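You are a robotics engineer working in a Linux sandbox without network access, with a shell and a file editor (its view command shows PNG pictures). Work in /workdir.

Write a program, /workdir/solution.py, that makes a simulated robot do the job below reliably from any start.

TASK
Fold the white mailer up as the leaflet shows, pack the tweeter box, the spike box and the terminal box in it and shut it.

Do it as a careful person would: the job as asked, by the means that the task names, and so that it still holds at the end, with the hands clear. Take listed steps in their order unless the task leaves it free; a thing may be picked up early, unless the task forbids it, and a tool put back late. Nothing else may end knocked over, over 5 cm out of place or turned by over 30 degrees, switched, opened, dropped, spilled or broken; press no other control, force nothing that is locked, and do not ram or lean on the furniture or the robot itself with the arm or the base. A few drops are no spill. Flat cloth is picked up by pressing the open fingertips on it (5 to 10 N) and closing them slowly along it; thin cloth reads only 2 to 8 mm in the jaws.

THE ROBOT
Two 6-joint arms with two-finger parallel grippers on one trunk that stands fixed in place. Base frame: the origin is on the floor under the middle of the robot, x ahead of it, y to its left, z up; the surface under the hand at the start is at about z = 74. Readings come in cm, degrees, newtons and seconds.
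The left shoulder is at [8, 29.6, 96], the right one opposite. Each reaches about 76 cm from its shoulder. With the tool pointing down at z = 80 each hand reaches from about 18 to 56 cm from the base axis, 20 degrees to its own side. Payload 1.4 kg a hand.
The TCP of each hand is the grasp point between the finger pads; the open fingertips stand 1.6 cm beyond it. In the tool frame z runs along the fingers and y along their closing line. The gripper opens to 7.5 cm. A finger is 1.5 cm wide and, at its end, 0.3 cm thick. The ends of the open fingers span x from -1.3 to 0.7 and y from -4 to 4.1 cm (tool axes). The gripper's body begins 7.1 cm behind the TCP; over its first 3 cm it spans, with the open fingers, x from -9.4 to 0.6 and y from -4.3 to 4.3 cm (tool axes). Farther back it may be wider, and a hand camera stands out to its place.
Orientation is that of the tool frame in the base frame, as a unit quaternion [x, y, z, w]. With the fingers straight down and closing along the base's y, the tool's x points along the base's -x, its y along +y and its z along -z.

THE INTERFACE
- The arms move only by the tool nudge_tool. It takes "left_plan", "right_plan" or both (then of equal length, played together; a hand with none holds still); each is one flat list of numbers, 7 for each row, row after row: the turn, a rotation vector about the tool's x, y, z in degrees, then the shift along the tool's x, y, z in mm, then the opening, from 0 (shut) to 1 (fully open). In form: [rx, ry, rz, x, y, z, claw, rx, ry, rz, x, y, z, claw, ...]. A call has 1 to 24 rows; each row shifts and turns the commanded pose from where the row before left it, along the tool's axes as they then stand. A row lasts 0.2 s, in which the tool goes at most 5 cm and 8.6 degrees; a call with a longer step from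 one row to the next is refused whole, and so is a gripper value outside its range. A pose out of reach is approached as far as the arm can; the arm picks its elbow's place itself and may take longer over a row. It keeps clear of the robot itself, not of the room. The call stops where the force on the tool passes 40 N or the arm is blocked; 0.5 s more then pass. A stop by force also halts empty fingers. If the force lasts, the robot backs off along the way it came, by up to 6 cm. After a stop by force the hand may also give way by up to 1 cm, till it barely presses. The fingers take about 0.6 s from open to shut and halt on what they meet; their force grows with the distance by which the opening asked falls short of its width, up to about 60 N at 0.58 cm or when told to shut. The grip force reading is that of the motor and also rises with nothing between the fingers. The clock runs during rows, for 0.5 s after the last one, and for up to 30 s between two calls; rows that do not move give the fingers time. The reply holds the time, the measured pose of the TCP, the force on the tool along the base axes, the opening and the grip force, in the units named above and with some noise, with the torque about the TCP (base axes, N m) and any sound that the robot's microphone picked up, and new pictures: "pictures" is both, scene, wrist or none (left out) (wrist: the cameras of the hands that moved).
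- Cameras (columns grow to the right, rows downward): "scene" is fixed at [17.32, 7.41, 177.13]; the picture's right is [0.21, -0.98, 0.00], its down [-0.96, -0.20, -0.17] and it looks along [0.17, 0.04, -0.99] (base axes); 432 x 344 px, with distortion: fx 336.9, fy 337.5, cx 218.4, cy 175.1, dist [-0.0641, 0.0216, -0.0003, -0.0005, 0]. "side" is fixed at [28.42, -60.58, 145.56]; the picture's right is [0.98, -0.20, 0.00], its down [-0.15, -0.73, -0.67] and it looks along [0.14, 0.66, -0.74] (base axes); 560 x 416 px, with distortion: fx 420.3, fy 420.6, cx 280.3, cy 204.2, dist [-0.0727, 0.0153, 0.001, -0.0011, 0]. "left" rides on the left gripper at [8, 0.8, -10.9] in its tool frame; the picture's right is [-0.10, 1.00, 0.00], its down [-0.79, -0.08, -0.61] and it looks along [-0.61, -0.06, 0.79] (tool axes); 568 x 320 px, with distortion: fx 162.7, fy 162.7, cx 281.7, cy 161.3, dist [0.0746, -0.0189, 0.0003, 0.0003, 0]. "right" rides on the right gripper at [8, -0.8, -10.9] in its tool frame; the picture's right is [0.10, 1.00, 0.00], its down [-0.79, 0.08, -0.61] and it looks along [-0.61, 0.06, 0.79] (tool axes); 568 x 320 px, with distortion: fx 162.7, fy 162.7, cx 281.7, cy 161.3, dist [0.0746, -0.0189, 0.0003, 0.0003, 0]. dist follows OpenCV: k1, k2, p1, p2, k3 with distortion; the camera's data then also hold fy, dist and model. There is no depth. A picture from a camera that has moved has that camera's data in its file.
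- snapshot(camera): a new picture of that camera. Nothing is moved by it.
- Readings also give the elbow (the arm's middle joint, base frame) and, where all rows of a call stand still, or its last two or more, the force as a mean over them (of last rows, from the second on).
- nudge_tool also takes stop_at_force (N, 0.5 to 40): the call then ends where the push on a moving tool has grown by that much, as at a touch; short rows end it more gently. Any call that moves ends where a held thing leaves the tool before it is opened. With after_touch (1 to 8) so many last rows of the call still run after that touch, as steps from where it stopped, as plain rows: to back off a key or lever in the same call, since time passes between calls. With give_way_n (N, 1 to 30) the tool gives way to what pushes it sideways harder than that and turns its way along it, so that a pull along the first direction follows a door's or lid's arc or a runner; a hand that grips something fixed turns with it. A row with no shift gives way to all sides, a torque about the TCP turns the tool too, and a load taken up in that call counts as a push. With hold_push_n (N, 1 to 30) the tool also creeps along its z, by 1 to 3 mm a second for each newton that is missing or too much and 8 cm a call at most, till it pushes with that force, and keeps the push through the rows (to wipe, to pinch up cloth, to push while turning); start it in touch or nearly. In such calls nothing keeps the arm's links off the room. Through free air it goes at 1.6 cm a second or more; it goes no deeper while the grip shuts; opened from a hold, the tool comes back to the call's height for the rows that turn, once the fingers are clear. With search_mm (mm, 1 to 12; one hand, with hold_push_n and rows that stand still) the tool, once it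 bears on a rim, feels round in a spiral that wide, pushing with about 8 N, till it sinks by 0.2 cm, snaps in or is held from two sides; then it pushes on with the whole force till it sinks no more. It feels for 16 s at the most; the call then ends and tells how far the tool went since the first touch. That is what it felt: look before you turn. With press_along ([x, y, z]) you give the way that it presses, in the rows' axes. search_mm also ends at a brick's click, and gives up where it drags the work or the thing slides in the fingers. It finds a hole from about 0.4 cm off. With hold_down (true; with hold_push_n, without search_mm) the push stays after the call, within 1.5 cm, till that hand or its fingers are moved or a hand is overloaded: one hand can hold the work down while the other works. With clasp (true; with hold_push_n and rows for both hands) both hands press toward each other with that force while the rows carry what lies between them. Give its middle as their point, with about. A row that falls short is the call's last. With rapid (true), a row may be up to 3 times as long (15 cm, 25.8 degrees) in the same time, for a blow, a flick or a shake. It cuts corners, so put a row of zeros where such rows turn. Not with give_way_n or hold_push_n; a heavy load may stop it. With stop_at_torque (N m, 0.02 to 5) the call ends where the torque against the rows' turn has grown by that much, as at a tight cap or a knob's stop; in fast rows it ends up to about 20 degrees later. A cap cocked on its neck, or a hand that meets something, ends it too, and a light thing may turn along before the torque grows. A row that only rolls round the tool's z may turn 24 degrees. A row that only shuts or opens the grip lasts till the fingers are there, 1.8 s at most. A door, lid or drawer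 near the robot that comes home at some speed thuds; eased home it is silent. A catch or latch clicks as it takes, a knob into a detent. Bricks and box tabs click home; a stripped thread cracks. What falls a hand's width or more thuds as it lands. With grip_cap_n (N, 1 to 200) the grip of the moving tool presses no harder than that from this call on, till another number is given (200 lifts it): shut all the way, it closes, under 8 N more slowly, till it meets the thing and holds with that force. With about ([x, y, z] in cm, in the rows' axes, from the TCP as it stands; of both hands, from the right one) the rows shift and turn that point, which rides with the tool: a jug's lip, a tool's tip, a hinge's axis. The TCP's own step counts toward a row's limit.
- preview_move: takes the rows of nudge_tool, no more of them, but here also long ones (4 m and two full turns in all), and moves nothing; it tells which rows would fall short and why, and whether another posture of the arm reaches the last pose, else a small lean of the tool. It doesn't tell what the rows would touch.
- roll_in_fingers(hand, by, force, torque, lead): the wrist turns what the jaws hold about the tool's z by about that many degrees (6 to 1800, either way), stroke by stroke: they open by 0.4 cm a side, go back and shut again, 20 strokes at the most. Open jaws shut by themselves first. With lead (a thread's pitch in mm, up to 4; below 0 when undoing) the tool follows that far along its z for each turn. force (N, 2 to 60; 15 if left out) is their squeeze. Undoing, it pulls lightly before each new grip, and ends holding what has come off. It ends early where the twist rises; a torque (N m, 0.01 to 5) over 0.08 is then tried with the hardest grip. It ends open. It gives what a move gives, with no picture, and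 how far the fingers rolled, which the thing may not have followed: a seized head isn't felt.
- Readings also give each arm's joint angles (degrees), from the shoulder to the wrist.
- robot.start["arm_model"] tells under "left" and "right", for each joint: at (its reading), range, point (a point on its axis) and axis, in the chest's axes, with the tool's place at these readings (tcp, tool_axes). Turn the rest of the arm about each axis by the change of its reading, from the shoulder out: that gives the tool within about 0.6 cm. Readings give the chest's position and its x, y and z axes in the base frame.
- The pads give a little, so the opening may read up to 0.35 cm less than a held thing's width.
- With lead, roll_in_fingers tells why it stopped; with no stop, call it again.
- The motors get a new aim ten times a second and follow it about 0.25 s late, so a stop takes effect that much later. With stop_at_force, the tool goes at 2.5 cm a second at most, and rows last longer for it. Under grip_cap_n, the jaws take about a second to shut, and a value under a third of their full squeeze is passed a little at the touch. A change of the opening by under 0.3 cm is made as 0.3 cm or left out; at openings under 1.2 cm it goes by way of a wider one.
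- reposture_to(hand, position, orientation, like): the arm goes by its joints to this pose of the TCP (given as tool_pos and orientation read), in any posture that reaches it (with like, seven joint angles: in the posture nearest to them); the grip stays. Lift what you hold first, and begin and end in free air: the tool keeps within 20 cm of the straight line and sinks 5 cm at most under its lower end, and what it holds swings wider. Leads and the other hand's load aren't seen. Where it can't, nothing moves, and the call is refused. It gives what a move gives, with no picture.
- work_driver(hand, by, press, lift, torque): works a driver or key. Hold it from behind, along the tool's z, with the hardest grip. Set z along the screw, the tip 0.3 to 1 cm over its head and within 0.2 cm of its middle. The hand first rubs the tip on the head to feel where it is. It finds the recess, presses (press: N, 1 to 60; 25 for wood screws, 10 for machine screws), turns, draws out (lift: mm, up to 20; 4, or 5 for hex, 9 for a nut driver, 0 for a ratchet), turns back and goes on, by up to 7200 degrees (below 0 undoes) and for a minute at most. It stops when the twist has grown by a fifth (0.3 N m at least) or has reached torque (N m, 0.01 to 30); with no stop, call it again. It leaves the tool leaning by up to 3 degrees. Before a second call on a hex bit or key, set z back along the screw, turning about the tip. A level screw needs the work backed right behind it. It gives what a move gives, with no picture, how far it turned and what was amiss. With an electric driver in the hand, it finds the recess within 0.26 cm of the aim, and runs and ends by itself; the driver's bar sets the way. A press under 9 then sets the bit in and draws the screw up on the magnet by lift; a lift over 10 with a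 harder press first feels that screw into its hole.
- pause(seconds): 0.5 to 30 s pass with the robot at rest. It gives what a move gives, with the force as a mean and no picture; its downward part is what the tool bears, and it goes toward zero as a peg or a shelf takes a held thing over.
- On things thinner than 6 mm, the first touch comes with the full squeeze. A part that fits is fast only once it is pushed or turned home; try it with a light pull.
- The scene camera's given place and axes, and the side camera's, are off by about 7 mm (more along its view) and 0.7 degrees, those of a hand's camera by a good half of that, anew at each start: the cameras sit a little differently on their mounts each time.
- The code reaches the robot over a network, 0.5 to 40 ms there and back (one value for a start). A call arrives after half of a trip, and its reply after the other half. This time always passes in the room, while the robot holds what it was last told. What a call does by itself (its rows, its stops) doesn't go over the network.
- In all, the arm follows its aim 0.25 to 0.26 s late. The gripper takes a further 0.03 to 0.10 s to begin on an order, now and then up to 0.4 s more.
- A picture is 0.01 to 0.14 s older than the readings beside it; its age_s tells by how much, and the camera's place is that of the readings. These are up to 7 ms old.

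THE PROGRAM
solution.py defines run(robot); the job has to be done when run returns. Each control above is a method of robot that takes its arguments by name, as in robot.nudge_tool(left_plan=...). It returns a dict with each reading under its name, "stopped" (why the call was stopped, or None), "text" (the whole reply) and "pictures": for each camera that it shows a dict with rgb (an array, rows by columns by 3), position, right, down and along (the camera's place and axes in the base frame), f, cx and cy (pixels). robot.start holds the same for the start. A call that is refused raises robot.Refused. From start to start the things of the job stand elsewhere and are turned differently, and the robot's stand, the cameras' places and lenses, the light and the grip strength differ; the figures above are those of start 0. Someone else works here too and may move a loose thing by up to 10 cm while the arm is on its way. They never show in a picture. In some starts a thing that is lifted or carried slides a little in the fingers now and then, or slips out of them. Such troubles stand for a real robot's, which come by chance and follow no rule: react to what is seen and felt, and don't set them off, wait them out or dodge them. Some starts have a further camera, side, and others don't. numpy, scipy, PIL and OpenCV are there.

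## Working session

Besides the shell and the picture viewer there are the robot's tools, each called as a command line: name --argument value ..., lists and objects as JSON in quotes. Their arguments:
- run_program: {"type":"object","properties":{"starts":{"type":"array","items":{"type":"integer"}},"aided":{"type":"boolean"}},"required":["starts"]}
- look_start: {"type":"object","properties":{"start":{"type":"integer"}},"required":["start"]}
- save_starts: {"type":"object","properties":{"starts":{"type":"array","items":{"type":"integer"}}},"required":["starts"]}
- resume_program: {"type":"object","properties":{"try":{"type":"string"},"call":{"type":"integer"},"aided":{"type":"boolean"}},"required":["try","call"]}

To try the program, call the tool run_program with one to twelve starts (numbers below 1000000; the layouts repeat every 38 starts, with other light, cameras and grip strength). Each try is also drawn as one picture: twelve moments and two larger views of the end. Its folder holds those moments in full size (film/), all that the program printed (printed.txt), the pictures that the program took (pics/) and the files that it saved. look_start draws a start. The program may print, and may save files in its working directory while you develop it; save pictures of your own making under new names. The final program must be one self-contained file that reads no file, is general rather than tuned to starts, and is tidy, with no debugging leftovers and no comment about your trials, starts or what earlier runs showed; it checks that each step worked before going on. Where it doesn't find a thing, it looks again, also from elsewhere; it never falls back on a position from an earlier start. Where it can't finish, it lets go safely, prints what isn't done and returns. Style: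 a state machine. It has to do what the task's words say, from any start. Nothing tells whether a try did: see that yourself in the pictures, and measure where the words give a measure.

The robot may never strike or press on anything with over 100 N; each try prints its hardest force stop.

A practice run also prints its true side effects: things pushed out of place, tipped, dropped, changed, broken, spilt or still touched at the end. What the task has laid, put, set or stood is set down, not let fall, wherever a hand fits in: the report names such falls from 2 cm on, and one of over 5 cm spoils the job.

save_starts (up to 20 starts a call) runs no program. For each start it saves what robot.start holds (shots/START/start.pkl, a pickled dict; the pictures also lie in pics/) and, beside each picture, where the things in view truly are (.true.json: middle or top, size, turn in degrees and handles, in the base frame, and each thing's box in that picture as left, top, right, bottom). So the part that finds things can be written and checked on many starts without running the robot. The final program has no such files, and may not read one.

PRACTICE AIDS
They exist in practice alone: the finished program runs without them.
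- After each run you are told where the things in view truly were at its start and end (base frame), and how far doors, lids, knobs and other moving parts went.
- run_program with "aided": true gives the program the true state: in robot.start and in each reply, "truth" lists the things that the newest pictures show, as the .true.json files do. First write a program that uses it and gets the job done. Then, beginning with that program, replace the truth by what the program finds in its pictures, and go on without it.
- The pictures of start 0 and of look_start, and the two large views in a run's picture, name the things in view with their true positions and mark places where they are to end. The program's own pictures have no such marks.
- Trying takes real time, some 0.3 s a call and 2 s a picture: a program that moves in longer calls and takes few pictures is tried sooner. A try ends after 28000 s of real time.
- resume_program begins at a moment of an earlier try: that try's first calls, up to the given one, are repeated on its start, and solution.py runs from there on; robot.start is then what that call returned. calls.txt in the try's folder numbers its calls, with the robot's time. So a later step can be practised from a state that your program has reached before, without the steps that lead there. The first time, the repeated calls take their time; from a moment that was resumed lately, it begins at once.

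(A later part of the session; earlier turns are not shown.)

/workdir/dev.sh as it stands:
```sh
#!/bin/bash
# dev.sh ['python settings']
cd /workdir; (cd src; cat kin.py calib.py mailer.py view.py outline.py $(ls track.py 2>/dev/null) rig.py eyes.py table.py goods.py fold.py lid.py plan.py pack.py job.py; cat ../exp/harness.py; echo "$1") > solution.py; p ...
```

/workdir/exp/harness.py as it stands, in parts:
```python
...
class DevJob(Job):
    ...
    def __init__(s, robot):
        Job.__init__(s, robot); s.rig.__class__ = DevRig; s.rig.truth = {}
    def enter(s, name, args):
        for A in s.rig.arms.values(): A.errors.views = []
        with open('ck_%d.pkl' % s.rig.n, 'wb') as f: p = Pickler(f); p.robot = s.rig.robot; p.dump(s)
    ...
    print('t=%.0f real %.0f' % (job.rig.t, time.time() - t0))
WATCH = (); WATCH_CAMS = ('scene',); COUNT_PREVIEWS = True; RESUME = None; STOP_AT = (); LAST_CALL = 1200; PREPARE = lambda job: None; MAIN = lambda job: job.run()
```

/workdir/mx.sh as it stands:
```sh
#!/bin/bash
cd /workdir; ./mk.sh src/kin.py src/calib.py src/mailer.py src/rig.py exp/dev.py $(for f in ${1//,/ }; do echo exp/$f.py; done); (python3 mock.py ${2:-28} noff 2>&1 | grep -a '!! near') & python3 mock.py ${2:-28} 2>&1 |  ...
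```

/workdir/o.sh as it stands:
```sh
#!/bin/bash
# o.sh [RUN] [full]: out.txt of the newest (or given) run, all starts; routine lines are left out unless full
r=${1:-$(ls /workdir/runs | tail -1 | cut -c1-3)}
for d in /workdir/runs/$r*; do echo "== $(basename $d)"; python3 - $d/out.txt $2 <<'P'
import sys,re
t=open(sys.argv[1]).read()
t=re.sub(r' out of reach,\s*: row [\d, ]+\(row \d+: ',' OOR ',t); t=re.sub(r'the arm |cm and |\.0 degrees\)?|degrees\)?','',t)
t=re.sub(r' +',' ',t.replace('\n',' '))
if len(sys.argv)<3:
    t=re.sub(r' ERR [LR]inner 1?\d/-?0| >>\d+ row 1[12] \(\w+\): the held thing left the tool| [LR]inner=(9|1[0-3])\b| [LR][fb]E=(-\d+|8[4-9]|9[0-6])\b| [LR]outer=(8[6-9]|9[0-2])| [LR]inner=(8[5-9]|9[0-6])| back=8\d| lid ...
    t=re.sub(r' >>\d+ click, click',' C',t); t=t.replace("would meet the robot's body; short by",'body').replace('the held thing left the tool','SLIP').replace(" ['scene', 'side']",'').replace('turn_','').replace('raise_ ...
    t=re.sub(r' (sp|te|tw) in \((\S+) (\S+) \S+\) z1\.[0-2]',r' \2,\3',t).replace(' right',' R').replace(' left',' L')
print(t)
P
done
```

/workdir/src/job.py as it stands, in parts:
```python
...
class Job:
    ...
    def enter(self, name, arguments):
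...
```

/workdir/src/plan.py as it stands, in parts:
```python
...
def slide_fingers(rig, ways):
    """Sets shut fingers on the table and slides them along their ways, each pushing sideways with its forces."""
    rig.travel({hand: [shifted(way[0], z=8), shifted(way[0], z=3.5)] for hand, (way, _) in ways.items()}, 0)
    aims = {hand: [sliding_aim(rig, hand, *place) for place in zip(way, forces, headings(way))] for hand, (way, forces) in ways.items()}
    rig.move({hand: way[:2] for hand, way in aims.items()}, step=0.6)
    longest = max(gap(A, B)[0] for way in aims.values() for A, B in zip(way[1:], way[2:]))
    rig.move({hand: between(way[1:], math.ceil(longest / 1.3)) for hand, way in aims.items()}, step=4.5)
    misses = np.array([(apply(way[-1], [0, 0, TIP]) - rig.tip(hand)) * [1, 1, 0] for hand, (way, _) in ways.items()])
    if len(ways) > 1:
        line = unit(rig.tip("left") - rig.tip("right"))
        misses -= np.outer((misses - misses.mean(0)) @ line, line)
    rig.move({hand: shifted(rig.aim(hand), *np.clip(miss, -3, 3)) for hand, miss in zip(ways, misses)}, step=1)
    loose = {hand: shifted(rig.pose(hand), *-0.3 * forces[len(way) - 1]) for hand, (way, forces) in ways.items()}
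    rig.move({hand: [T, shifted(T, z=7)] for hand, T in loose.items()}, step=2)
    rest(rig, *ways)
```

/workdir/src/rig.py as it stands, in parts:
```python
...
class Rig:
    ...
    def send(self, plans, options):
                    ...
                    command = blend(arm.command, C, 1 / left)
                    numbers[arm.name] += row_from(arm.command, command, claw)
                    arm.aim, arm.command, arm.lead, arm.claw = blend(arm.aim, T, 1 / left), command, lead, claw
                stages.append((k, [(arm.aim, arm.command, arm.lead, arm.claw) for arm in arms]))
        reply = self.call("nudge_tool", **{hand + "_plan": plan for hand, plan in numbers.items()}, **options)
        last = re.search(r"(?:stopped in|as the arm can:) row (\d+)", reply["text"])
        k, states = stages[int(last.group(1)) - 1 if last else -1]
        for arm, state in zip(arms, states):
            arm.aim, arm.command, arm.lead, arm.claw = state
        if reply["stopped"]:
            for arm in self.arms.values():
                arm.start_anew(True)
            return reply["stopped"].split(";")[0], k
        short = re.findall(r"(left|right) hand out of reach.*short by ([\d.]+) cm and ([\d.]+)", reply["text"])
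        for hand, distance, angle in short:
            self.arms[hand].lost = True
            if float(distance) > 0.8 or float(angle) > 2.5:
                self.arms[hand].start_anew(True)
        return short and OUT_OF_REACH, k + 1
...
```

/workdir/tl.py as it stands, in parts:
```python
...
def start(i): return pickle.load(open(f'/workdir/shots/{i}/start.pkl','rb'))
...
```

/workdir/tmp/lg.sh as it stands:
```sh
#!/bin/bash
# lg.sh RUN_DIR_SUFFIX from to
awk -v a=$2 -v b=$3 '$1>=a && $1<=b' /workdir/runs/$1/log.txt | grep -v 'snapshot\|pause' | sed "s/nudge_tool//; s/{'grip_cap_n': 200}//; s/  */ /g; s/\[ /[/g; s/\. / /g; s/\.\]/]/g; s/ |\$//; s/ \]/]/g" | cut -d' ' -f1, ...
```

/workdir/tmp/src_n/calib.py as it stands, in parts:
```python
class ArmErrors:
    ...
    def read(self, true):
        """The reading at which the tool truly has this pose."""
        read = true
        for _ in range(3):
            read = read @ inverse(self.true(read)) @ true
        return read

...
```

```bash
cd /workdir; cp -r src /tmp/src_before_drag; python3 - <<'E'
import re
p='src/plan.py'; t=open(p).read()
t=t.replace("math.ceil(longest / 1.3)) for hand, way in aims.items()}, step=4.5)","math.ceil(longest / 1.3)) for hand, way in aims.items()}, step=4.5, hold_push_n=PUSH)")
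open(p,'w').write(t)
p='src/rig.py'; t=open(p).read()
t=t.replace("""            arm.aim, arm.command, arm.lead, arm.claw = state
        if reply""","""            arm.aim, arm.command, arm.lead, arm.claw = state
            arm.lost |= "hold_push_n" in options
        if reply""")
open(p,'w').write(t)
E
cat > tmp/dr.sh <<'E'
#!/bin/bash
cd /workdir; ./dev.sh "RESUME=('$1',$2); PUSH=$3
$4
def MAIN(job):
    job.rig.ROWS=${5:-24}; job.enter('turn_blank',[])"
E
chmod +x tmp/dr.sh; tmp/dr.sh 104_start64 105 2 "" 8; grep -n hold_push src/*.py
```

```text
src/plan.py:91:    rig.move({hand: between(way[1:], math.ceil(longest / 1.3)) for hand, way in aims.items()}, step=4.5, hold_push_n=PUSH)
src/rig.py:162:            arm.lost |= "hold_push_n" in options
```

resume_program --try "104_start64" --call 105 --aided true

```text
start 64: the program ran to its end; ended at 153 s after 24 calls; force stops 0; side effects: none; picture: runs/125_start64/film.png
truly, at the start (base frame, cm): white mailer middle [27.1, 9.8, 74.1], turned -94.0 degrees; tweeter box middle [24.7, 43.1, 74.9], turned -5.0 degrees; white mailer inside top [27.5, 9.8, 74.3], turned -94.0 degrees; spike box middle [33.2, -30.6, 74.8], turned -93.0 degrees; terminal box middle [35.9, -16.9, 74.8], turned 94.0 degrees; white mailer right outer wall middle [26.2, -4.2, 74.1], turned to -0.0 degrees (shut 90.0, open 0.0); white mailer right wall top middle [25.9, -8.1, 74.1], turned to 0.0 degrees (shut 90.0, open 0.0); white mailer right inner wall middle [25.7, -12.0, 74.1], turned to 0.0 degrees (shut 90.0, open 0.0); white mailer right back ear middle [35.7, -3.4, 74.1], turned to 0.0 degrees (shut 90.0, open 0.0); white mailer right front ear middle [16.9, -2.2, 74.1], turned to -0.0 degrees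 (shut 90.0, open 0.0); white mailer back wall middle [36.6, 9.2, 74.1], turned to -0.0 degrees (shut 90.0, open 0.0); white mailer left outer wall middle [28.0, 23.8, 74.1], turned to -0.0 degrees (shut 90.0, open 0.0); white mailer right lid wing middle [45.2, -3.3, 74.1], turned to 0.0 degrees (shut 90.0, open 0.0); white mailer front wall middle [17.6, 10.4, 74.1], turned to -0.0 degrees (shut 90.0, open 0.0); white mailer left wall top middle [28.2, 27.8, 74.1], turned to 0.0 degrees (shut 90.0, open 0.0); white mailer left back ear middle [37.3, 21.8, 74.1], turned to 0.0 degrees (shut 90.0, open 0.0)
truly, at the end (base frame, cm): white mailer middle [39.7, -3.9, 74.1], turned -1.0 degrees; tweeter box middle [24.7, 43.1, 74.9], turned -5.0 degrees; white mailer inside top [39.7, -3.5, 74.3], turned -1.0 degrees; spike box middle [33.2, -30.6, 74.8], turned -93.0 degrees; terminal box middle [54.9, -33.2, 74.8], turned -4.0 degrees; white mailer tuck flap middle [40.1, 24.1, 74.2], turned to 0.0 degrees (shut 90.0, open 0.0); white mailer front wall middle [39.5, -13.4, 74.2], turned to 0.0 degrees (shut 90.0, open 0.0); white mailer lid middle [40.0, 15.1, 74.1], turned to 0.0 degrees (shut 90.0, open 0.0); white mailer left lid wing middle [28.0, 15.2, 74.2], turned to 0.0 degrees (shut 90.0, open 0.0); white mailer left front ear middle [26.9, -13.1, 74.2], turned to 0.0 degrees (shut 90.0, open 0.0); white mailer right lid wing middle [51.9, 14.9, 74.2], turned to 0.0 degrees (shut 90.0, open 0.0); red plug middle [43.8, -50.6, 74.7], turned -90.0 degrees; white mailer right front ear middle [52.2, -13.5, 74.2], turned to 0.1 degrees (shut 90.0, open 0.0); red lead middle [31.4, -53.0, 74.3]; white mailer back wall middle [39.8, 5.7, 74.1], turned to -0.0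 degrees (shut 90.0, open 0.0); white mailer left back ear middle [27.2, 5.7, 74.2], turned to 0.7 degrees (shut 90.0, open 0.0)
truly, parts that move: white mailer right outer wall turns from 90 (shut) to 0 (open) degrees: -0 at the start, -0 to -0 on the way, -0 at the end; white mailer right wall top turns from 90 (shut) to 0 (open) degrees: 0 at the start, 0 to 0 on the way, 0 at the end; white mailer right inner wall turns from 90 (shut) to 0 (open) degrees: 0 at the start, 0 to 0 on the way, 0 at the end; white mailer right back ear turns from 90 (shut) to 0 (open) degrees: 0 at the start, 0 to 2.9 on the way, 1.1 at the end; white mailer right front ear turns from 90 (shut) to 0 (open) degrees: -0 at the start, -0 to 0.1 on the way, 0.1 at the end; white mailer back wall turns from 90 (shut) to 0 (open) degrees: -0 at the start, -0 to -0 on the way, -0 at the end; white mailer left outer wall turns from 90 (shut) to 0 (open) degrees: -0 at the start, -0 to -0 on the way, 0 at the end; white mailer right lid wing turns from 90 (shut) to 0 (open) degrees: 0 at the start, 0 to 0 on the way, 0 at the end
DONE
```

```bash
cd /workdir; ./o.sh; tmp/lg.sh $(ls runs | tail -1) 0 9999 | grep -v reposture | cut -c1-220
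```

```text
== 125_start64
#105 blank >>119 L OOR would meet the other arm; short by 1.0 0 moved to (39.9 -4.5 -1) DONE t=153 real 74 
106 l [36.7 27.4 78.1] z [-5 1] aim [36.8 27.2 78.3] F [1 -0 -1] g 0.0 | r [36.7 -18.9 87.9] z [1 1] aim [36.6 -19 87.8] F [-2 -0 -0] g 0.0 | 
107 l [36.6 27.3 77.5] z [-5 1] aim [36.7 27.2 77.6] F [-1 0 0] g 0.0 | r [34.4 -10.1 77.6] z [-5 -3] aim [34.4 -10.2 77.6] F [-0 -0 1] g 0.0 | 
108 l [36.7 27.1 74] z [-5 0] aim [36.6 27 73.1] F [-2 -0 7] g 0.0 | r [34.3 -10 74] z [-5 -3] aim [34.1 -10.2 73] F [0 0 8] g 0.0 | 
109 l [35.8 25.5 74] z [-3 1] aim [33 23.6 73.1] F [4 4 5] g 0.0 | r [33.4 -8 74] z [-3 -3] aim [32.3 -5.9 73] F [2 -4 4] g 0.0 | 
110 l [35.4 24.9 74] z [-3 1] aim [32.1 22.7 73.1] F [5 5 5] g 0.0 | r [32.3 -6.5 74] z [-4 -2] aim [31.6 -4.3 72.9] F [1 -4 3] g 0.0 | 
111 {'hold_push_n': 2} l [33.5 24.4 74] z [-3 1] aim [30.6 22.8 73.1] F [3 3 3] g 0.0 | r [37.3 -7.2 74] z [-5 -2] aim [38.5 -5.1 73] F [-2 -4 2] g 0.0 | 
112 {'hold_push_n': 2} l [29.6 23 74] z [-7 1] aim [29.8 21 73.2] F [0 4 2] g 0.0 | r [40.4 -7 74] z [-8 -3] aim [42.8 -4.5 72.7] F [-4 -4 3] g 0.0 | 
113 {'hold_push_n': 2} l [27.5 20.7 74.1] z [-7 2] aim [29 18 73.2] F [0 5 4] g 0.0 | r [45.6 -5.2 73.9] z [-0 0] aim [47 -2 72.5] F [-4 -5 4] g 0.0 | 
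114 {'hold_push_n': 2} l [26.1 16.7 74] z [-6 1] aim [28.2 14 73.4] F [-3 4 2] g 0.0 | r [51.6 -1.6 74.2] z [13 8] aim [49.6 -0.5 72.2] F [4 -2 0] g 0.0 | 
115 {'hold_push_n': 2} l [25 12.4 74] z [-4 2] aim [27.3 9.3 73.5] F [-3 4 3] g 0.0 | r [53.8 0.4 74] z [18 11] aim [51.2 1.4 71.6] F [3 -2 6] g 0.0 | 
116 {'hold_push_n': 2} l [24.4 7.4 74] z [-4 3] aim [26.7 4.3 73.6] F [-4 3 3] g 0.0 | r [55 2.6 74] z [23 15] aim [51.9 3.2 71] F [3 -2 7] g 0.0 | 
117 {'hold_push_n': 2} l [24.3 4.1 74] z [-4 4] aim [26.7 1.2 73.5] F [-5 4 4] g 0.0 | r [55.3 3.7 74] z [24 16] aim [51.9 4.2 70.6] F [4 -1 1] g 0.0 | 
118 l [24.4 4.1 74] z [-4 3] aim [27 1.5 73.5] F [-3 -1 5] g 0.0 | r [55.4 4 74] z [24 16] aim [52.2 4.7 70.6] F [2 -2 2] g 0.0 | 
119 l [23.5 4.5 80.5] z [-4 3] aim [23.4 4.3 81] F [0 0 -0] g 0.0 | r [56.6 3.7 81.6] z [23 15] aim [56.4 4.2 81] F [-1 -1 -1] g 0.0 | 
120 l [31.8 12.8 86.3] z [1 -2] aim [31.5 13.1 86] F [1 -1 -1] g 0.0 | r [49.5 -17.9 91] z [18 5] aim [49.3 -18.2 90.7] F [2 1 -1] g 0.0 | 
121 l [35.4 23.9 91.4] z [8 -2] aim [35.2 24 91.2] F [1 -0 -1] g 0.0 | r [35.4 -29.1 93.4] z [11 1] aim [35.3 -29 93.4] F [2 0 0] g 0.0 | 
122 l [35.4 28.9 93.6] z [10 -0] aim [35.3 29 93.4] F [0 -1 -1] g 0.0 | r [35.4 -29.1 93.3] z [11 1] aim [35.3 -29 93.4] F [1 1 -0] g 0.0 | 
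```

```bash
cd /workdir; tmp/dr.sh 104_start69 139 3
```

```text
(no output)
```

resume_program --try "104_start69" --call 139 --aided true

```text
start 69: the program ran to its end; ended at 176 s after 17 calls; force stops 0; side effects: none; picture: runs/126_start69/film.png
truly, at the start (base frame, cm): white mailer middle [27.9, 3.9, 74.1], turned -106.0 degrees; tweeter box middle [29.0, 36.9, 74.9], turned -47.0 degrees; white mailer inside top [28.2, 3.8, 74.3], turned -106.0 degrees; spike box middle [44.8, -22.6, 74.8], turned -129.0 degrees; terminal box middle [60.3, -19.6, 74.8], turned -107.0 degrees; white mailer left wall top middle [32.8, 21.2, 74.1], turned to 0.0 degrees (shut 90.0, open 0.0); white mailer left outer wall middle [31.7, 17.3, 74.1], turned to -0.0 degrees (shut 90.0, open 0.0); white mailer left inner wall middle [33.8, 25.0, 74.1], turned to 0.0 degrees (shut 90.0, open 0.0); red lead middle [31.4, -58.0, 74.3]; white mailer left back ear middle [40.4, 13.5, 74.1], turned to 0.0 degrees (shut 90.0, open 0.0); red plug middle [43.8, -55.6, 74.7], turned -90.0 degrees; white mailer left front ear middle [22.2, 18.6, 74.1], turned to -0.0 degrees (shut 90.0, open 0.0); red plug middle [43.8, -60.4, 74.7], turned -90.0 degrees; white mailer left lid wing middle [49.3, 10.2, 74.1], turned to 0.0 degrees (shut 90.0, open 0.0); white mailer back wall middle [37.1, 1.3, 74.1], turned to -0.0 degrees (shut 90.0, open 0.0); white mailer front wall middle [18.7, 6.5, 74.1], turned to -0.0 degrees (shut 90.0, open 0.0)
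truly, at the end (base frame, cm): white mailer middle [37.3, -3.9, 74.2], turned -3.0 degrees; tweeter box middle [29.0, 36.9, 74.9], turned -47.0 degrees; white mailer inside top [37.4, -3.5, 74.3], turned -3.0 degrees; spike box middle [55.5, -34.5, 74.8], turned 175.0 degrees; terminal box middle [31.3, -39.7, 74.8], turned -20.0 degrees; white mailer tuck flap middle [39.0, 24.0, 74.2], turned to 0.0 degrees (shut 90.0, open 0.0); white mailer lid middle [38.5, 15.0, 74.2], turned to -0.0 degrees (shut 90.0, open 0.0); white mailer front wall middle [36.8, -13.4, 74.2], turned to 0.0 degrees (shut 90.0, open 0.0); white mailer left lid wing middle [26.6, 15.7, 74.2], turned to 0.1 degrees (shut 90.0, open 0.0); white mailer left front ear middle [24.1, -12.6, 74.2], turned to 0.1 degrees (shut 90.0, open 0.0); white mailer right lid wing middle [50.4, 14.2, 74.2], turned to 0.0 degrees (shut 90.0, open 0.0); white mailer right front ear middle [49.4, -14.1, 74.2], turned to 0.0 degrees (shut 90.0, open 0.0); white mailer back wall middle [37.9, 5.6, 74.2], turned to -0.0 degrees (shut 90.0, open 0.0); white mailer left back ear middle [25.3, 6.2, 74.2], turned to 1.3 degrees (shut 90.0, open 0.0); red plug middle [43.8, -55.6, 74.7], turned -90.0 degrees; red lead middle [31.4, -58.0, 74.3]
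truly, parts that move: white mailer left wall top turns from 90 (shut) to 0 (open) degrees: 0 at the start, 0 to 0 on the way, 0 at the end; white mailer left outer wall turns from 90 (shut) to 0 (open) degrees: -0 at the start, -0 to -0 on the way, -0 at the end; white mailer left inner wall turns from 90 (shut) to 0 (open) degrees: 0 at the start, 0 to 0 on the way, 0 at the end; white mailer left back ear turns from 90 (shut) to 0 (open) degrees: 0 at the start, 0 to 1.3 on the way, 1.3 at the end; white mailer left front ear turns from 90 (shut) to 0 (open) degrees: -0 at the start, -0 to 0.1 on the way, 0.1 at the end; white mailer left lid wing turns from 90 (shut) to 0 (open) degrees: 0 at the start, 0 to 0.1 on the way, 0.1 at the end; white mailer back wall turns from 90 (shut) to 0 (open) degrees: -0 at the start, -0 to -0 on the way, -0 at the end; white mailer front wall turns from 90 (shut) to 0 (open) degrees: -0 at the start, -0 to -0 on the way, 0 at the end
DONE
```

```bash
cd /workdir; ./o.sh; tmp/lg.sh $(ls runs | tail -1) 0 9999 | grep -v reposture | cut -c1-220; tmp/dr.sh 104_start62 181 3
```

```text
== 126_start69
#139 blank >>145 R OOR would meet the other arm; short by 1.0 0 >>146 R OOR would meet the other arm; short by 2.7 4 >>147 R OOR would meet the other arm; short by 0.7 0 >>148 L OOR would meet the other arm; short by 1.6 0 moved to (37.4 -3.6 -3) DONE t=176 real 64 
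140 l [40.6 19.8 77.7] z [-5 1] aim [40.5 19.8 77.6] F [-0 0 1] g 0.0 | r [30.9 -16.6 77.5] z [-5 -3] aim [30.9 -16.4 77.6] F [-0 -0 1] g 0.0 | 
141 l [38.5 17.5 74] z [-3 1] aim [34.9 16.2 72.8] F [5 4 5] g 0.0 | r [29.9 -13.5 74] z [-3 -4] aim [29.8 -9.9 73.2] F [0 -6 6] g 0.0 | 
142 {'hold_push_n': 3} l [30.6 18.1 74.1] z [-5 1] aim [30.4 16.5 73.1] F [2 2 4] g 0.0 | r [42.3 -11.2 74] z [-9 -4] aim [45.2 -7.8 72.6] F [-5 -4 4] g 0.0 | 
143 {'hold_push_n': 3} l [24.7 9.2 74] z [-4 3] aim [27 6.1 73.5] F [-4 6 5] g 0.0 | r [54 -0.5 74] z [19 11] aim [51.7 1.3 71.3] F [0 -4 6] g 0.0 | 
144 {'hold_push_n': 3} l [23.9 5.4 74] z [-4 7] aim [26.6 1.2 73.5] F [-4 5 3] g 0.0 | r [54.6 2.6 74.2] z [23 14] aim [51.6 4.2 70.5] F [4 -1 2] g 0.0 | 
145 l [24.1 4.2 74] z [-5 5] aim [27.3 0.2 73.5] F [-5 4 4] g 0.0 | r [54.9 3.4 74] z [24 16] aim [52.6 5.8 70.5] F [4 -2 0] g 0.0 | 
146 l [24.1 4.2 74] z [-5 5] aim [27.3 0.2 73.5] F [-5 3 4] g 0.0 | r [54.9 3.5 74] z [24 16] aim [52.6 5.8 70.5] F [4 -2 0] g 0.0 | 
147 l [23.8 4 74] z [-5 4] aim [23.1 4.4 81] F [-2 2 1] g 0.0 | r [54.9 3.5 74] z [24 15] aim [55.8 3.7 81] F [1 -4 3] g 0.0 | 
148 l [22.7 4.6 79.6] z [-5 5] aim [23.1 4.4 81] F [0 -0 -0] g 0.0 | r [52.9 3.6 78.3] z [17 15] aim [55.8 3.7 81] F [0 0 -0] g 0.0 | 
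149 l [35.6 28.9 93.9] z [10 -0] aim [35.3 29 93.4] F [-1 0 0] g 0.0 | r [35.6 -28.8 93.7] z [10 1] aim [35.3 -29 93.4] F [1 1 -1] g 0.0 | 
```

resume_program --try "104_start62" --call 181 --aided true

```text
start 62: the program ran to its end; ended at 216 s after 17 calls; force stops 0; side effects: none; picture: runs/127_start62/film.png
truly, at the start (base frame, cm): white mailer middle [29.2, 10.9, 74.1], turned -94.0 degrees; tweeter box middle [24.1, 39.3, 74.9], turned -47.0 degrees; white mailer inside top [29.6, 10.9, 74.3], turned -94.0 degrees; spike box middle [40.3, -29.3, 74.8], turned -136.0 degrees; terminal box middle [53.2, -22.4, 74.8], turned 88.0 degrees; white mailer right inner wall middle [27.6, -11.0, 74.1], turned to 0.0 degrees (shut 90.0, open 0.0); white mailer right wall top middle [27.9, -7.0, 74.1], turned to 0.0 degrees (shut 90.0, open 0.0); white mailer left back ear middle [39.6, 22.8, 74.1], turned to 0.0 degrees (shut 90.0, open 0.0); white mailer back wall middle [38.8, 10.2, 74.1], turned to -0.0 degrees (shut 90.0, open 0.0); white mailer left outer wall middle [30.3, 24.8, 74.1], turned to -0.0 degrees (shut 90.0, open 0.0); white mailer right outer wall middle [28.2, -3.1, 74.1], turned to -0.0 degrees (shut 90.0, open 0.0); white mailer right back ear middle [37.6, -2.4, 74.1], turned to 0.0 degrees (shut 90.0, open 0.0); white mailer left wall top middle [30.6, 28.8, 74.1], turned to 0.0 degrees (shut 90.0, open 0.0); white mailer left lid wing middle [49.0, 21.3, 74.1], turned to 0.0 degrees (shut 90.0, open 0.0); white mailer left front ear middle [20.8, 24.2, 74.1], turned to -0.0 degrees (shut 90.0, open 0.0); white mailer left inner wall middle [30.9, 32.7, 74.1], turned to 0.0 degrees (shut 90.0, open 0.0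)
truly, at the end (base frame, cm): white mailer middle [39.1, -4.2, 74.2], turned -2.0 degrees; tweeter box middle [30.7, 44.8, 74.9], turned 119.0 degrees; white mailer inside top [39.1, -3.8, 74.3], turned -2.0 degrees; spike box middle [59.2, -33.4, 74.8], turned 176.0 degrees; terminal box middle [31.3, -35.8, 74.8], turned -13.0 degrees; white mailer tuck flap middle [40.0, 23.8, 74.2], turned to 0.0 degrees (shut 90.0, open 0.0); white mailer front wall middle [38.8, -13.7, 74.2], turned to 0.1 degrees (shut 90.0, open 0.0); white mailer lid middle [39.7, 14.8, 74.2], turned to -0.0 degrees (shut 90.0, open 0.0); white mailer left lid wing middle [27.8, 15.1, 74.2], turned to 0.0 degrees (shut 90.0, open 0.0); white mailer left front ear middle [26.1, -13.2, 74.2], turned to 0.0 degrees (shut 90.0, open 0.0); white mailer right front ear middle [51.4, -14.0, 74.2], turned to 0.0 degrees (shut 90.0, open 0.0); white mailer right lid wing middle [51.6, 14.3, 74.2], turned to 0.0 degrees (shut 90.0, open 0.0); red plug middle [43.8, -50.6, 74.7], turned -90.0 degrees; red lead middle [31.4, -53.0, 74.3]; white mailer back wall middle [39.4, 5.4, 74.2], turned to -0.0 degrees (shut 90.0, open 0.0); white mailer left back ear middle [26.7, 5.6, 74.2], turned to 1.0 degrees (shut 90.0, open 0.0)
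truly, parts that move: white mailer right inner wall turns from 90 (shut) to 0 (open) degrees: 0 at the start, 0 to 0 on the way, 0 at the end; white mailer right wall top turns from 90 (shut) to 0 (open) degrees: 0 at the start, 0 to 0 on the way, 0 at the end; white mailer left back ear turns from 90 (shut) to 0 (open) degrees: 0 at the start, 0 to 1 on the way, 1 at the end; white mailer back wall turns from 90 (shut) to 0 (open) degrees: -0 at the start, -0 to -0 on the way, -0 at the end; white mailer left outer wall turns from 90 (shut) to 0 (open) degrees: -0 at the start, -0 to -0 on the way, 0 at the end; white mailer right outer wall turns from 90 (shut) to 0 (open) degrees: -0 at the start, -0 to -0 on the way, 0 at the end; white mailer right back ear turns from 90 (shut) to 0 (open) degrees: 0 at the start, 0 to 1.4 on the way, 1.4 at the end; white mailer left wall top turns from 90 (shut) to 0 (open) degrees: 0 at the start, 0 to 0 on the way, 0 at the end
DONE
```

```bash
cd /workdir; ./o.sh; tmp/lg.sh $(ls runs | tail -1) 0 9999 | grep -v reposture | cut -c1-220
```

```text
== 127_start62
#181 blank >>187 R OOR would meet the other arm; short by 0.9 0 >>188 R OOR would meet the other arm; short by 0.9 0 >>189 L OOR would meet the other arm; short by 1.0 0 >>190 L OOR would meet the other arm; short by 3.3 1 moved to (39.1 -4.6 -2) DONE t=216 real 61 
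182 l [38.6 27.9 77.8] z [-5 0] aim [38.8 28.3 77.6] F [0 0 1] g 0.0 | r [36.4 -9.3 77.7] z [-5 -3] aim [36 -9.1 77.6] F [1 -0 2] g 0.0 | 
183 l [37.4 25.7 74] z [-3 0] aim [33.9 23.8 73] F [6 5 6] g 0.0 | r [34 -5.3 73.9] z [-4 -2] aim [33.2 -3.1 72.9] F [1 -4 4] g 0.0 | 
184 {'hold_push_n': 3} l [28.3 21.6 74.1] z [-7 3] aim [29.9 18.8 73.2] F [1 3 3] g 0.0 | r [45.4 -5 73.9] z [-0 -0] aim [48 -1.5 72.5] F [0 -3 2] g 0.0 | 
185 {'hold_push_n': 3} l [24.4 8.4 74] z [-3 5] aim [26.8 4.5 73.5] F [-4 5 4] g 0.0 | r [55 2.7 73.9] z [23 15] aim [51.9 3.3 70.9] F [1 -4 5] g 0.0 | 
186 {'hold_push_n': 3} l [24.2 4.4 74] z [-3 5] aim [26.6 1.2 73.5] F [-3 2 4] g 0.0 | r [55.3 3.4 73.9] z [24 16] aim [51.7 4.2 70.5] F [2 -3 8] g 0.0 | 
187 l [24.3 3.9 74] z [-4 4] aim [26.9 1.2 73.5] F [-5 2 4] g 0.0 | r [55.3 3.4 73.9] z [24 15] aim [52 5 70.5] F [2 -4 5] g 0.0 | 
188 l [24.2 3.9 74.1] z [-4 3] aim [23.3 4.2 81] F [-2 -0 0] g 0.0 | r [55.3 3.4 73.9] z [24 15] aim [56.3 3.6 80.9] F [1 -3 6] g 0.0 | 
189 l [23.3 4.5 78.3] z [-4 4] aim [23.3 4.2 81] F [0 -1 0] g 0.0 | r [53.5 3.8 76.5] z [16 15] aim [56.3 3.6 80.9] F [0 -0 -0] g 0.0 | 
190 l [23.3 4.5 78.3] z [-4 4] aim [23.3 4.2 81] F [0 0 -2] g 0.0 | r [53.5 3.8 76.5] z [16 15] aim [56.3 3.6 80.9] F [-0 -0 -0] g 0.0 | 
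191 l [35.2 28.8 93.7] z [11 -1] aim [35.3 29 93.4] F [0 -0 0] g 0.0 | r [35.4 -28.7 93.7] z [11 1] aim [35.3 -29 93.4] F [0 0 0] g 0.0 | 
```

```bash
cd /workdir; tmp/dr.sh 104_start69 139 3 "WATCH=('left back ear','right back ear'); WATCH_CAMS=('scene',)" 8; cat src/mailer.py | head -40
```

```text
CARD = 0.3
SIDES = {"left": -1, "right": 1}
WALLS = {-1: "front", 1: "back"}


def blank_panels():
    """The flat blank, in cm about the middle of its base, y toward the lid: parent, hinge point, way out, outline."""
    def across(half, y0, y1):
        return [(-half, y0), (half, y0), (half, y1), (-half, y1)]

    tuck = [(8.7, 24.66), (8.7, 29.0), (8.45, 30.05), (7.5, 31.03), (6.4, 31.3)]
    panels = {
        "base": (None, None, None, across(10.33, -5.9, 5.9)),
        "front": ("base", (0, -5.9), -Y, across(9.99, -13.15, -5.9)),
        "back": ("base", (0, 5.9), Y, across(9.99, 5.9, 13.22)),
        "lid": ("back", (0, 13.22), Y, across(9.22, 13.22, 24.66)),
        "tuck": ("lid", (0, 24.66), Y, tuck + [(-x, y) for x, y in tuck[::-1]]),
    }
    ear = [(9.99, 6.15), (15.35, 6.15), (15.35, 11.35), (12.8, 12.8), (9.99, 12.95)]
    right = {
        "front ear": ("front", (9.99, -9.6), [(x, -y) for x, y in ear[::-1]]),
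        "back ear": ("back", (9.99, 9.6), ear),
        "outer": ("base", (10.33, 0), [(10.33, -6.02), (17.63, -6.02), (17.63, 6.02), (10.33, 6.02)]),
        "top": ("outer", (17.63, 0), [(17.63, -6.02), (18.31, -5.6), (18.31, 5.6), (17.63, 6.02)]),
        "inner": ("top", (18.31, 0), [(18.31, -5.6), (25.3, -5.3), (25.3, 5.3), (18.31, 5.6)]),
        "wing": ("lid", (9.22, 18.8), [(9.22, 13.5), (10.9, 13.96), (12.2, 14.6), (13.55, 15.8), (15.5, 18.3),
                                      (15.5, 21.7), (9.22, 23.95)]),
    }
    for side, s in SIDES.items():
        for name, (parent, (px, py), outline) in right.items():
            parent = f"{side} {parent}" if parent in right else parent
            panels[f"{side} {name}"] = (parent, (s * px, py), s * X, [(s * x, y) for x, y in outline[::s]])
    return panels


PANELS = blank_panels()
FOLDS = [name for name in PANELS if not name.endswith(("base", "top"))]
OUTLINES = {name: np.array([(x, y, CARD / 2) for x, y in panel[3]]) for name, panel in PANELS.items()}
```

resume_program --try "104_start69" --call 139 --aided true

```text
start 69: the program ran to its end; ended at 180 s after 45 calls; force stops 0; side effects: none; picture: runs/128_start69/film.png
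truly, at the start (base frame, cm): white mailer middle [27.9, 3.9, 74.1], turned -106.0 degrees; tweeter box middle [29.0, 36.9, 74.9], turned -47.0 degrees; white mailer inside top [28.2, 3.8, 74.3], turned -106.0 degrees; spike box middle [44.8, -22.6, 74.8], turned -129.0 degrees; terminal box middle [60.3, -19.6, 74.8], turned -107.0 degrees; white mailer left wall top middle [32.8, 21.2, 74.1], turned to 0.0 degrees (shut 90.0, open 0.0); white mailer left outer wall middle [31.7, 17.3, 74.1], turned to -0.0 degrees (shut 90.0, open 0.0); white mailer left inner wall middle [33.8, 25.0, 74.1], turned to 0.0 degrees (shut 90.0, open 0.0); red lead middle [31.4, -58.0, 74.3]; white mailer left back ear middle [40.4, 13.5, 74.1], turned to 0.0 degrees (shut 90.0, open 0.0); red plug middle [43.8, -55.6, 74.7], turned -90.0 degrees; white mailer left front ear middle [22.2, 18.6, 74.1], turned to -0.0 degrees (shut 90.0, open 0.0); red plug middle [43.8, -60.4, 74.7], turned -90.0 degrees; white mailer left lid wing middle [49.3, 10.2, 74.1], turned to 0.0 degrees (shut 90.0, open 0.0); white mailer back wall middle [37.1, 1.3, 74.1], turned to -0.0 degrees (shut 90.0, open 0.0); white mailer front wall middle [18.7, 6.5, 74.1], turned to -0.0 degrees (shut 90.0, open 0.0)
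truly, at the end (base frame, cm): white mailer middle [39.1, -4.0, 74.2], turned -5.0 degrees; tweeter box middle [29.0, 36.9, 74.9], turned -47.0 degrees; white mailer inside top [39.1, -3.6, 74.3], turned -5.0 degrees; spike box middle [55.5, -34.5, 74.8], turned 175.0 degrees; terminal box middle [31.3, -39.7, 74.8], turned -20.0 degrees; white mailer tuck flap middle [41.5, 23.9, 74.2], turned to 0.0 degrees (shut 90.0, open 0.0); white mailer left lid wing middle [28.9, 15.9, 74.2], turned to 0.0 degrees (shut 90.0, open 0.0); white mailer lid middle [40.8, 14.9, 74.1], turned to 0.0 degrees (shut 90.0, open 0.0); white mailer front wall middle [38.3, -13.5, 74.2], turned to 0.0 degrees (shut 90.0, open 0.0); white mailer left front ear middle [25.7, -12.2, 74.2], turned to 0.1 degrees (shut 90.0, open 0.0); white mailer right front ear middle [50.9, -14.5, 74.2], turned to 0.0 degrees (shut 90.0, open 0.0); white mailer right lid wing middle [52.6, 13.8, 74.2], turned to 0.0 degrees (shut 90.0, open 0.0); white mailer left back ear middle [27.3, 6.5, 74.2], turned to 0.0 degrees (shut 90.0, open 0.0); white mailer back wall middle [39.9, 5.6, 74.2], turned to -0.0 degrees (shut 90.0, open 0.0); red plug middle [43.8, -55.6, 74.7], turned -90.0 degrees; red lead middle [31.4, -58.0, 74.3]
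truly, parts that move: white mailer left wall top turns from 90 (shut) to 0 (open) degrees: 0 at the start, 0 to 0 on the way, 0 at the end; white mailer left outer wall turns from 90 (shut) to 0 (open) degrees: -0 at the start, -0 to -0 on the way, 0 at the end; white mailer left inner wall turns from 90 (shut) to 0 (open) degrees: 0 at the start, 0 to 0 on the way, -0 at the end; white mailer left back ear turns from 90 (shut) to 0 (open) degrees: 0 at the start, 0 to 0.1 on the way, 0 at the end; white mailer left front ear turns from 90 (shut) to 0 (open) degrees: -0 at the start, -0 to 0.1 on the way, 0.1 at the end; white mailer left lid wing turns from 90 (shut) to 0 (open) degrees: 0 at the start, 0 to 0 on the way, 0 at the end; white mailer back wall turns from 90 (shut) to 0 (open) degrees: -0 at the start, -0 to -0 on the way, -0 at the end; white mailer front wall turns from 90 (shut) to 0 (open) degrees: -0 at the start, -0 to -0 on the way, 0 at the end
DONE
```

```bash
cd /workdir; ./o.sh; tmp/lg.sh $(ls runs | tail -1) 0 9999 | grep -v reposture | sed 's/ z \[[^]]*\]//g; s/ g 0.0//g; s/{[^}]*}//' | cut -c1-220; ls runs/$(ls runs | tail -1)/pics | tail -30 | tr '\n' ' '
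```

```text
== 128_start69
#139 blank >>166 row 2 (left): was blocked (hand on something outside) >>168 L OOR would meet the other arm; short by 0.8 2 >>170 L OOR would meet the other arm; short by 1.1 0 moved to (39.1 -3.6 -4) DONE t=180 real 83 
140 l [39.7 22.1 84.7] aim [39.8 22 84.8] F [-3 1 0] | r [33.7 -21.5 86.8] aim [33.8 -21.4 86.9] F [1 0 0] | LbE=0 RbE=0 M(27.7 4.1 -106)
142 l [40.5 19.9 77.8] aim [40.5 19.8 77.6] F [0 0 -0] | r [30.9 -16.4 77.6] aim [30.9 -16.4 77.6] F [-0 -0 1] | LbE=0 RbE=0 M(27.7 4.1 -106)
144 l [40.2 19.8 74] aim [40.2 19.7 72.9] F [-1 0 8] | r [30.8 -16.4 74] aim [30.7 -16.3 73.2] F [-2 -1 7] | LbE=0 RbE=0 M(27.7 4.1 -106)
146 l [39.2 18.7 74] aim [36.3 17.2 72.9] F [5 4 5] | r [30.4 -15 74] aim [30.1 -11.6 73.2] F [1 -6 7] | LbE=0 RbE=0 M(27.7 4.1 -106)
148 l [38.4 17.7 74] aim [34.9 16.2 72.8] F [6 5 5] | r [30 -13.9 74] aim [29.8 -9.9 73.2] F [2 -7 8] | LbE=0 RbE=0 M(27.7 4.1 -106)
150  l [37.5 18 74] aim [33.4 18.3 73] F [6 1 4] | r [33.9 -13.5 74] aim [36.5 -10.6 73.2] F [-4 -5 3] | LbE=-0 RbE=-0 M(28.4 3.4 -99)
152  l [33.1 18.6 74] aim [31.8 18 73] F [2 2 1] | r [39.2 -12.5 74] aim [41.2 -9.6 72.9] F [-6 -5 5] | LbE=-0 RbE=0 M(28.9 1.9 -82)
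154  l [30.5 18.1 74.1] aim [30.4 16.5 73.1] F [2 1 2] | r [42.6 -11 74] aim [45.2 -7.8 72.6] F [-2 -4 4] | LbE=-0 RbE=-0 M(29.6 0.9 -70)
156  l [27.9 16.5 74] aim [29.2 13.8 73.3] F [-0 4 1] | r [46.9 -8.4 73.9] aim [48.9 -4.2 72.4] F [-1 -5 5] | LbE=-0 RbE=-0 M(31.5 -0.3 -55)
158  l [26.1 13.1 74] aim [28 10.2 73.4] F [-5 4 4] | r [53 -2.6 74.1] aim [50.8 -1.5 71.9] F [3 -2 1] | LbE=-0 RbE=3 M(35.7 -1.1 -32)
160  l [24.8 10.1 74] aim [27 6.1 73.5] F [-3 5 5] | r [53.3 -2 73.9] aim [51.7 1.3 71.3] F [2 -5 5] | LbE=-0 RbE=2 M(36.0 -2.8 -25)
162  l [23.9 5.9 74] aim [26.6 1.7 73.5] F [-4 6 3] | r [54.5 2.1 74] aim [51.7 3.9 70.6] F [0 -4 5] | LbE=-0 RbE=2 M(38.0 -3.5 -9)
164  l [23.8 5.4 74] aim [26.6 1.2 73.5] F [-4 7 4] | r [54.5 2.5 74] aim [51.6 4.2 70.5] F [0 -4 5] | LbE=0 RbE=2 M(38.2 -3.6 -7)
166 l [23.6 5.7 74.1] aim [27.4 0.2 73.5] F [-1 -1 1] | r [55.1 2.1 74.1] aim [52.6 5.9 70.5] F [1 1 1] | LbE=0 RbE=1 M(38.2 -3.6 -7)
168 l [24.2 4.8 74] aim [27.4 0.2 73.5] F [-3 2 1] | r [55.1 3.1 74] aim [52.6 5.9 70.5] F [-1 -4 4] | LbE=-0 RbE=1 M(39.0 -3.7 -5)
170 l [23.1 5.4 80] aim [23.3 5 81] F [0 -0 -0] | r [55.9 3.5 80.6] aim [56.1 3.3 81] F [2 2 -1] | LbE=0 RbE=1 M(39.0 -3.7 -5)
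172 l [31.5 13.2 86] aim [31.2 13.5 85.7] F [0 -2 -0] | r [48.9 -18.9 91.1] aim [48.7 -18.7 90.5] F [2 1 -0] | LbE=0 ? M(39.0 -3.7 -5)
174 l [35.2 24.1 91.5] aim [35.1 24.1 91.2] F [2 -0 -1] | r [35.5 -29.2 93.9] aim [35.3 -29 93.4] F [2 2 0] | LbE=0 RbE=1 M(39.0 -3.7 -4)
176 l [35.4 28.9 93.5] aim [35.3 29 93.4] F [-1 -1 -0] | r [35.5 -29.2 93.9] aim [35.3 -29 93.4] F [0 -0 0] | LbE=0 ? M(39.0 -3.7 -4)
176_scene.json 176_scene.png 178_scene.json 178_scene.png 180_scene.json 180_scene.png 182_scene.json 182_scene.png 184_scene.json 184_scene.png 186_scene.json 186_scene.png 188_scene.json 188_scene.png 190_scene.json 190_scene.png 192_scene.json 192_scene.png 194_scene.json 194_scene.png 196_scene.json 196_scene.png 200_scene.json 200_scene.png 201_side.json 201_side.png 202_left.json 202_left.png 203_right.json 203_right.png 
```

```bash
cd /workdir; sed -i 's/hold_push_n=PUSH/hold_push_n=3/' src/plan.py; cat src/eyes.py | head -40; ls runs | grep -E '^(103|104)' | tr '\n' ' '; ls runs | sed 's/.*start//' | sort -n | uniq | tr '\n' ' '
```

```text
def mirrored(T, hand):
    """A pose given for the left hand, as it is for this hand."""
    flip = np.diag([1.0, -SIDES[hand], 1.0, 1.0])
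    return flip @ T @ flip


def gazing(x, y, z, heading, lean, roll):
    return frame(turn(turn(Z, heading) @ -Y, lean) @ turn(Z, roll) @ aimed(-Z, -X), [x, y, z])


ASIDE = frame(turn(Z, 35) @ aimed(leaning(X, 15), -X), [27, 45, 101])
CALIBRATION_POSES = [gazing(*numbers) for numbers in (
    (42, 22, 84, 150, 15, -30), (51, 18, 87, 45, 25, -30), (36, 27, 84, 30, 50, -135), (32, 23, 87, -90, 0, -135),
    (45, 6, 90, -60, 80, -135), (34, 11, 90, -15, 75, -75), (44, 33, 86, -30, 65, -60), (48, 25, 87, -75, 55, -75),
    (37, 12, 82, -105, 55, -75), (35, 23, 84, -60, 75, 30), (38, 5, 97, -45, 45, 60), (38, 12, 82, -135, 35, 45))]


class Eyes:
    """Takes pictures and knows where the cameras truly are."""

    def __init__(self, rig):
        self.rig = rig
        self.fixed = {camera: View(picture).given for camera, picture in rig.robot.start["pictures"].items() if camera not in HANDS}

    def look(self, *cameras):
        self.rig.call("pause", seconds=0.5)
        views = []
        for camera in cameras:
            view = View(self.rig.call("snapshot", camera=camera)["pictures"][camera])
            view.camera, view.arms = camera, {hand: (arm.reading, arm.opening) for hand, arm in self.rig.arms.items()}
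            views.append(self.place(view))
        return views

    def place(self, view):
        """Gives a view the best known pose of its camera and of the arms."""
        view.blocks, view.spheres = view.blocks[:1], []
        view.pose = self.fixed.get(view.camera)
        for hand, (reading, opening) in view.arms.items():
103_start0 103_start10 103_start11 103_start13 103_start14 103_start15 103_start17 103_start2 103_start21 103_start3 103_start6 103_start8 104_start50 104_start56 104_start57 104_start58 104_start60 104_start61 104_start62 104_start63 104_start64 104_start66 104_start67 104_start69 0 1 2 3 4 5 6 7 8 9 10 11 12 13 14 15 16 17 18 21 23 27 28 30 33 50 56 57 58 60 61 62 63 64 66 67 69 
```

```bash
cd /workdir; python3 - <<'E'
p='exp/harness.py'; t=open(p).read()
t=t.replace("s.rig.__class__ = DevRig; s.rig.truth = {}\n","s.rig.__class__ = DevRig; s.rig.truth = {}\n        if HIDE_SIDE and int(robot.start['left_tool_pos'][0] * 100) % 2: s.eyes.fixed.pop('side', None)\n")
t=t.replace("WATCH = ();","HIDE_SIDE = False; WATCH = ();")
open(p,'w').write(t)
E
./dev.sh "HIDE_SIDE=True"
```

```text
(no output)
```

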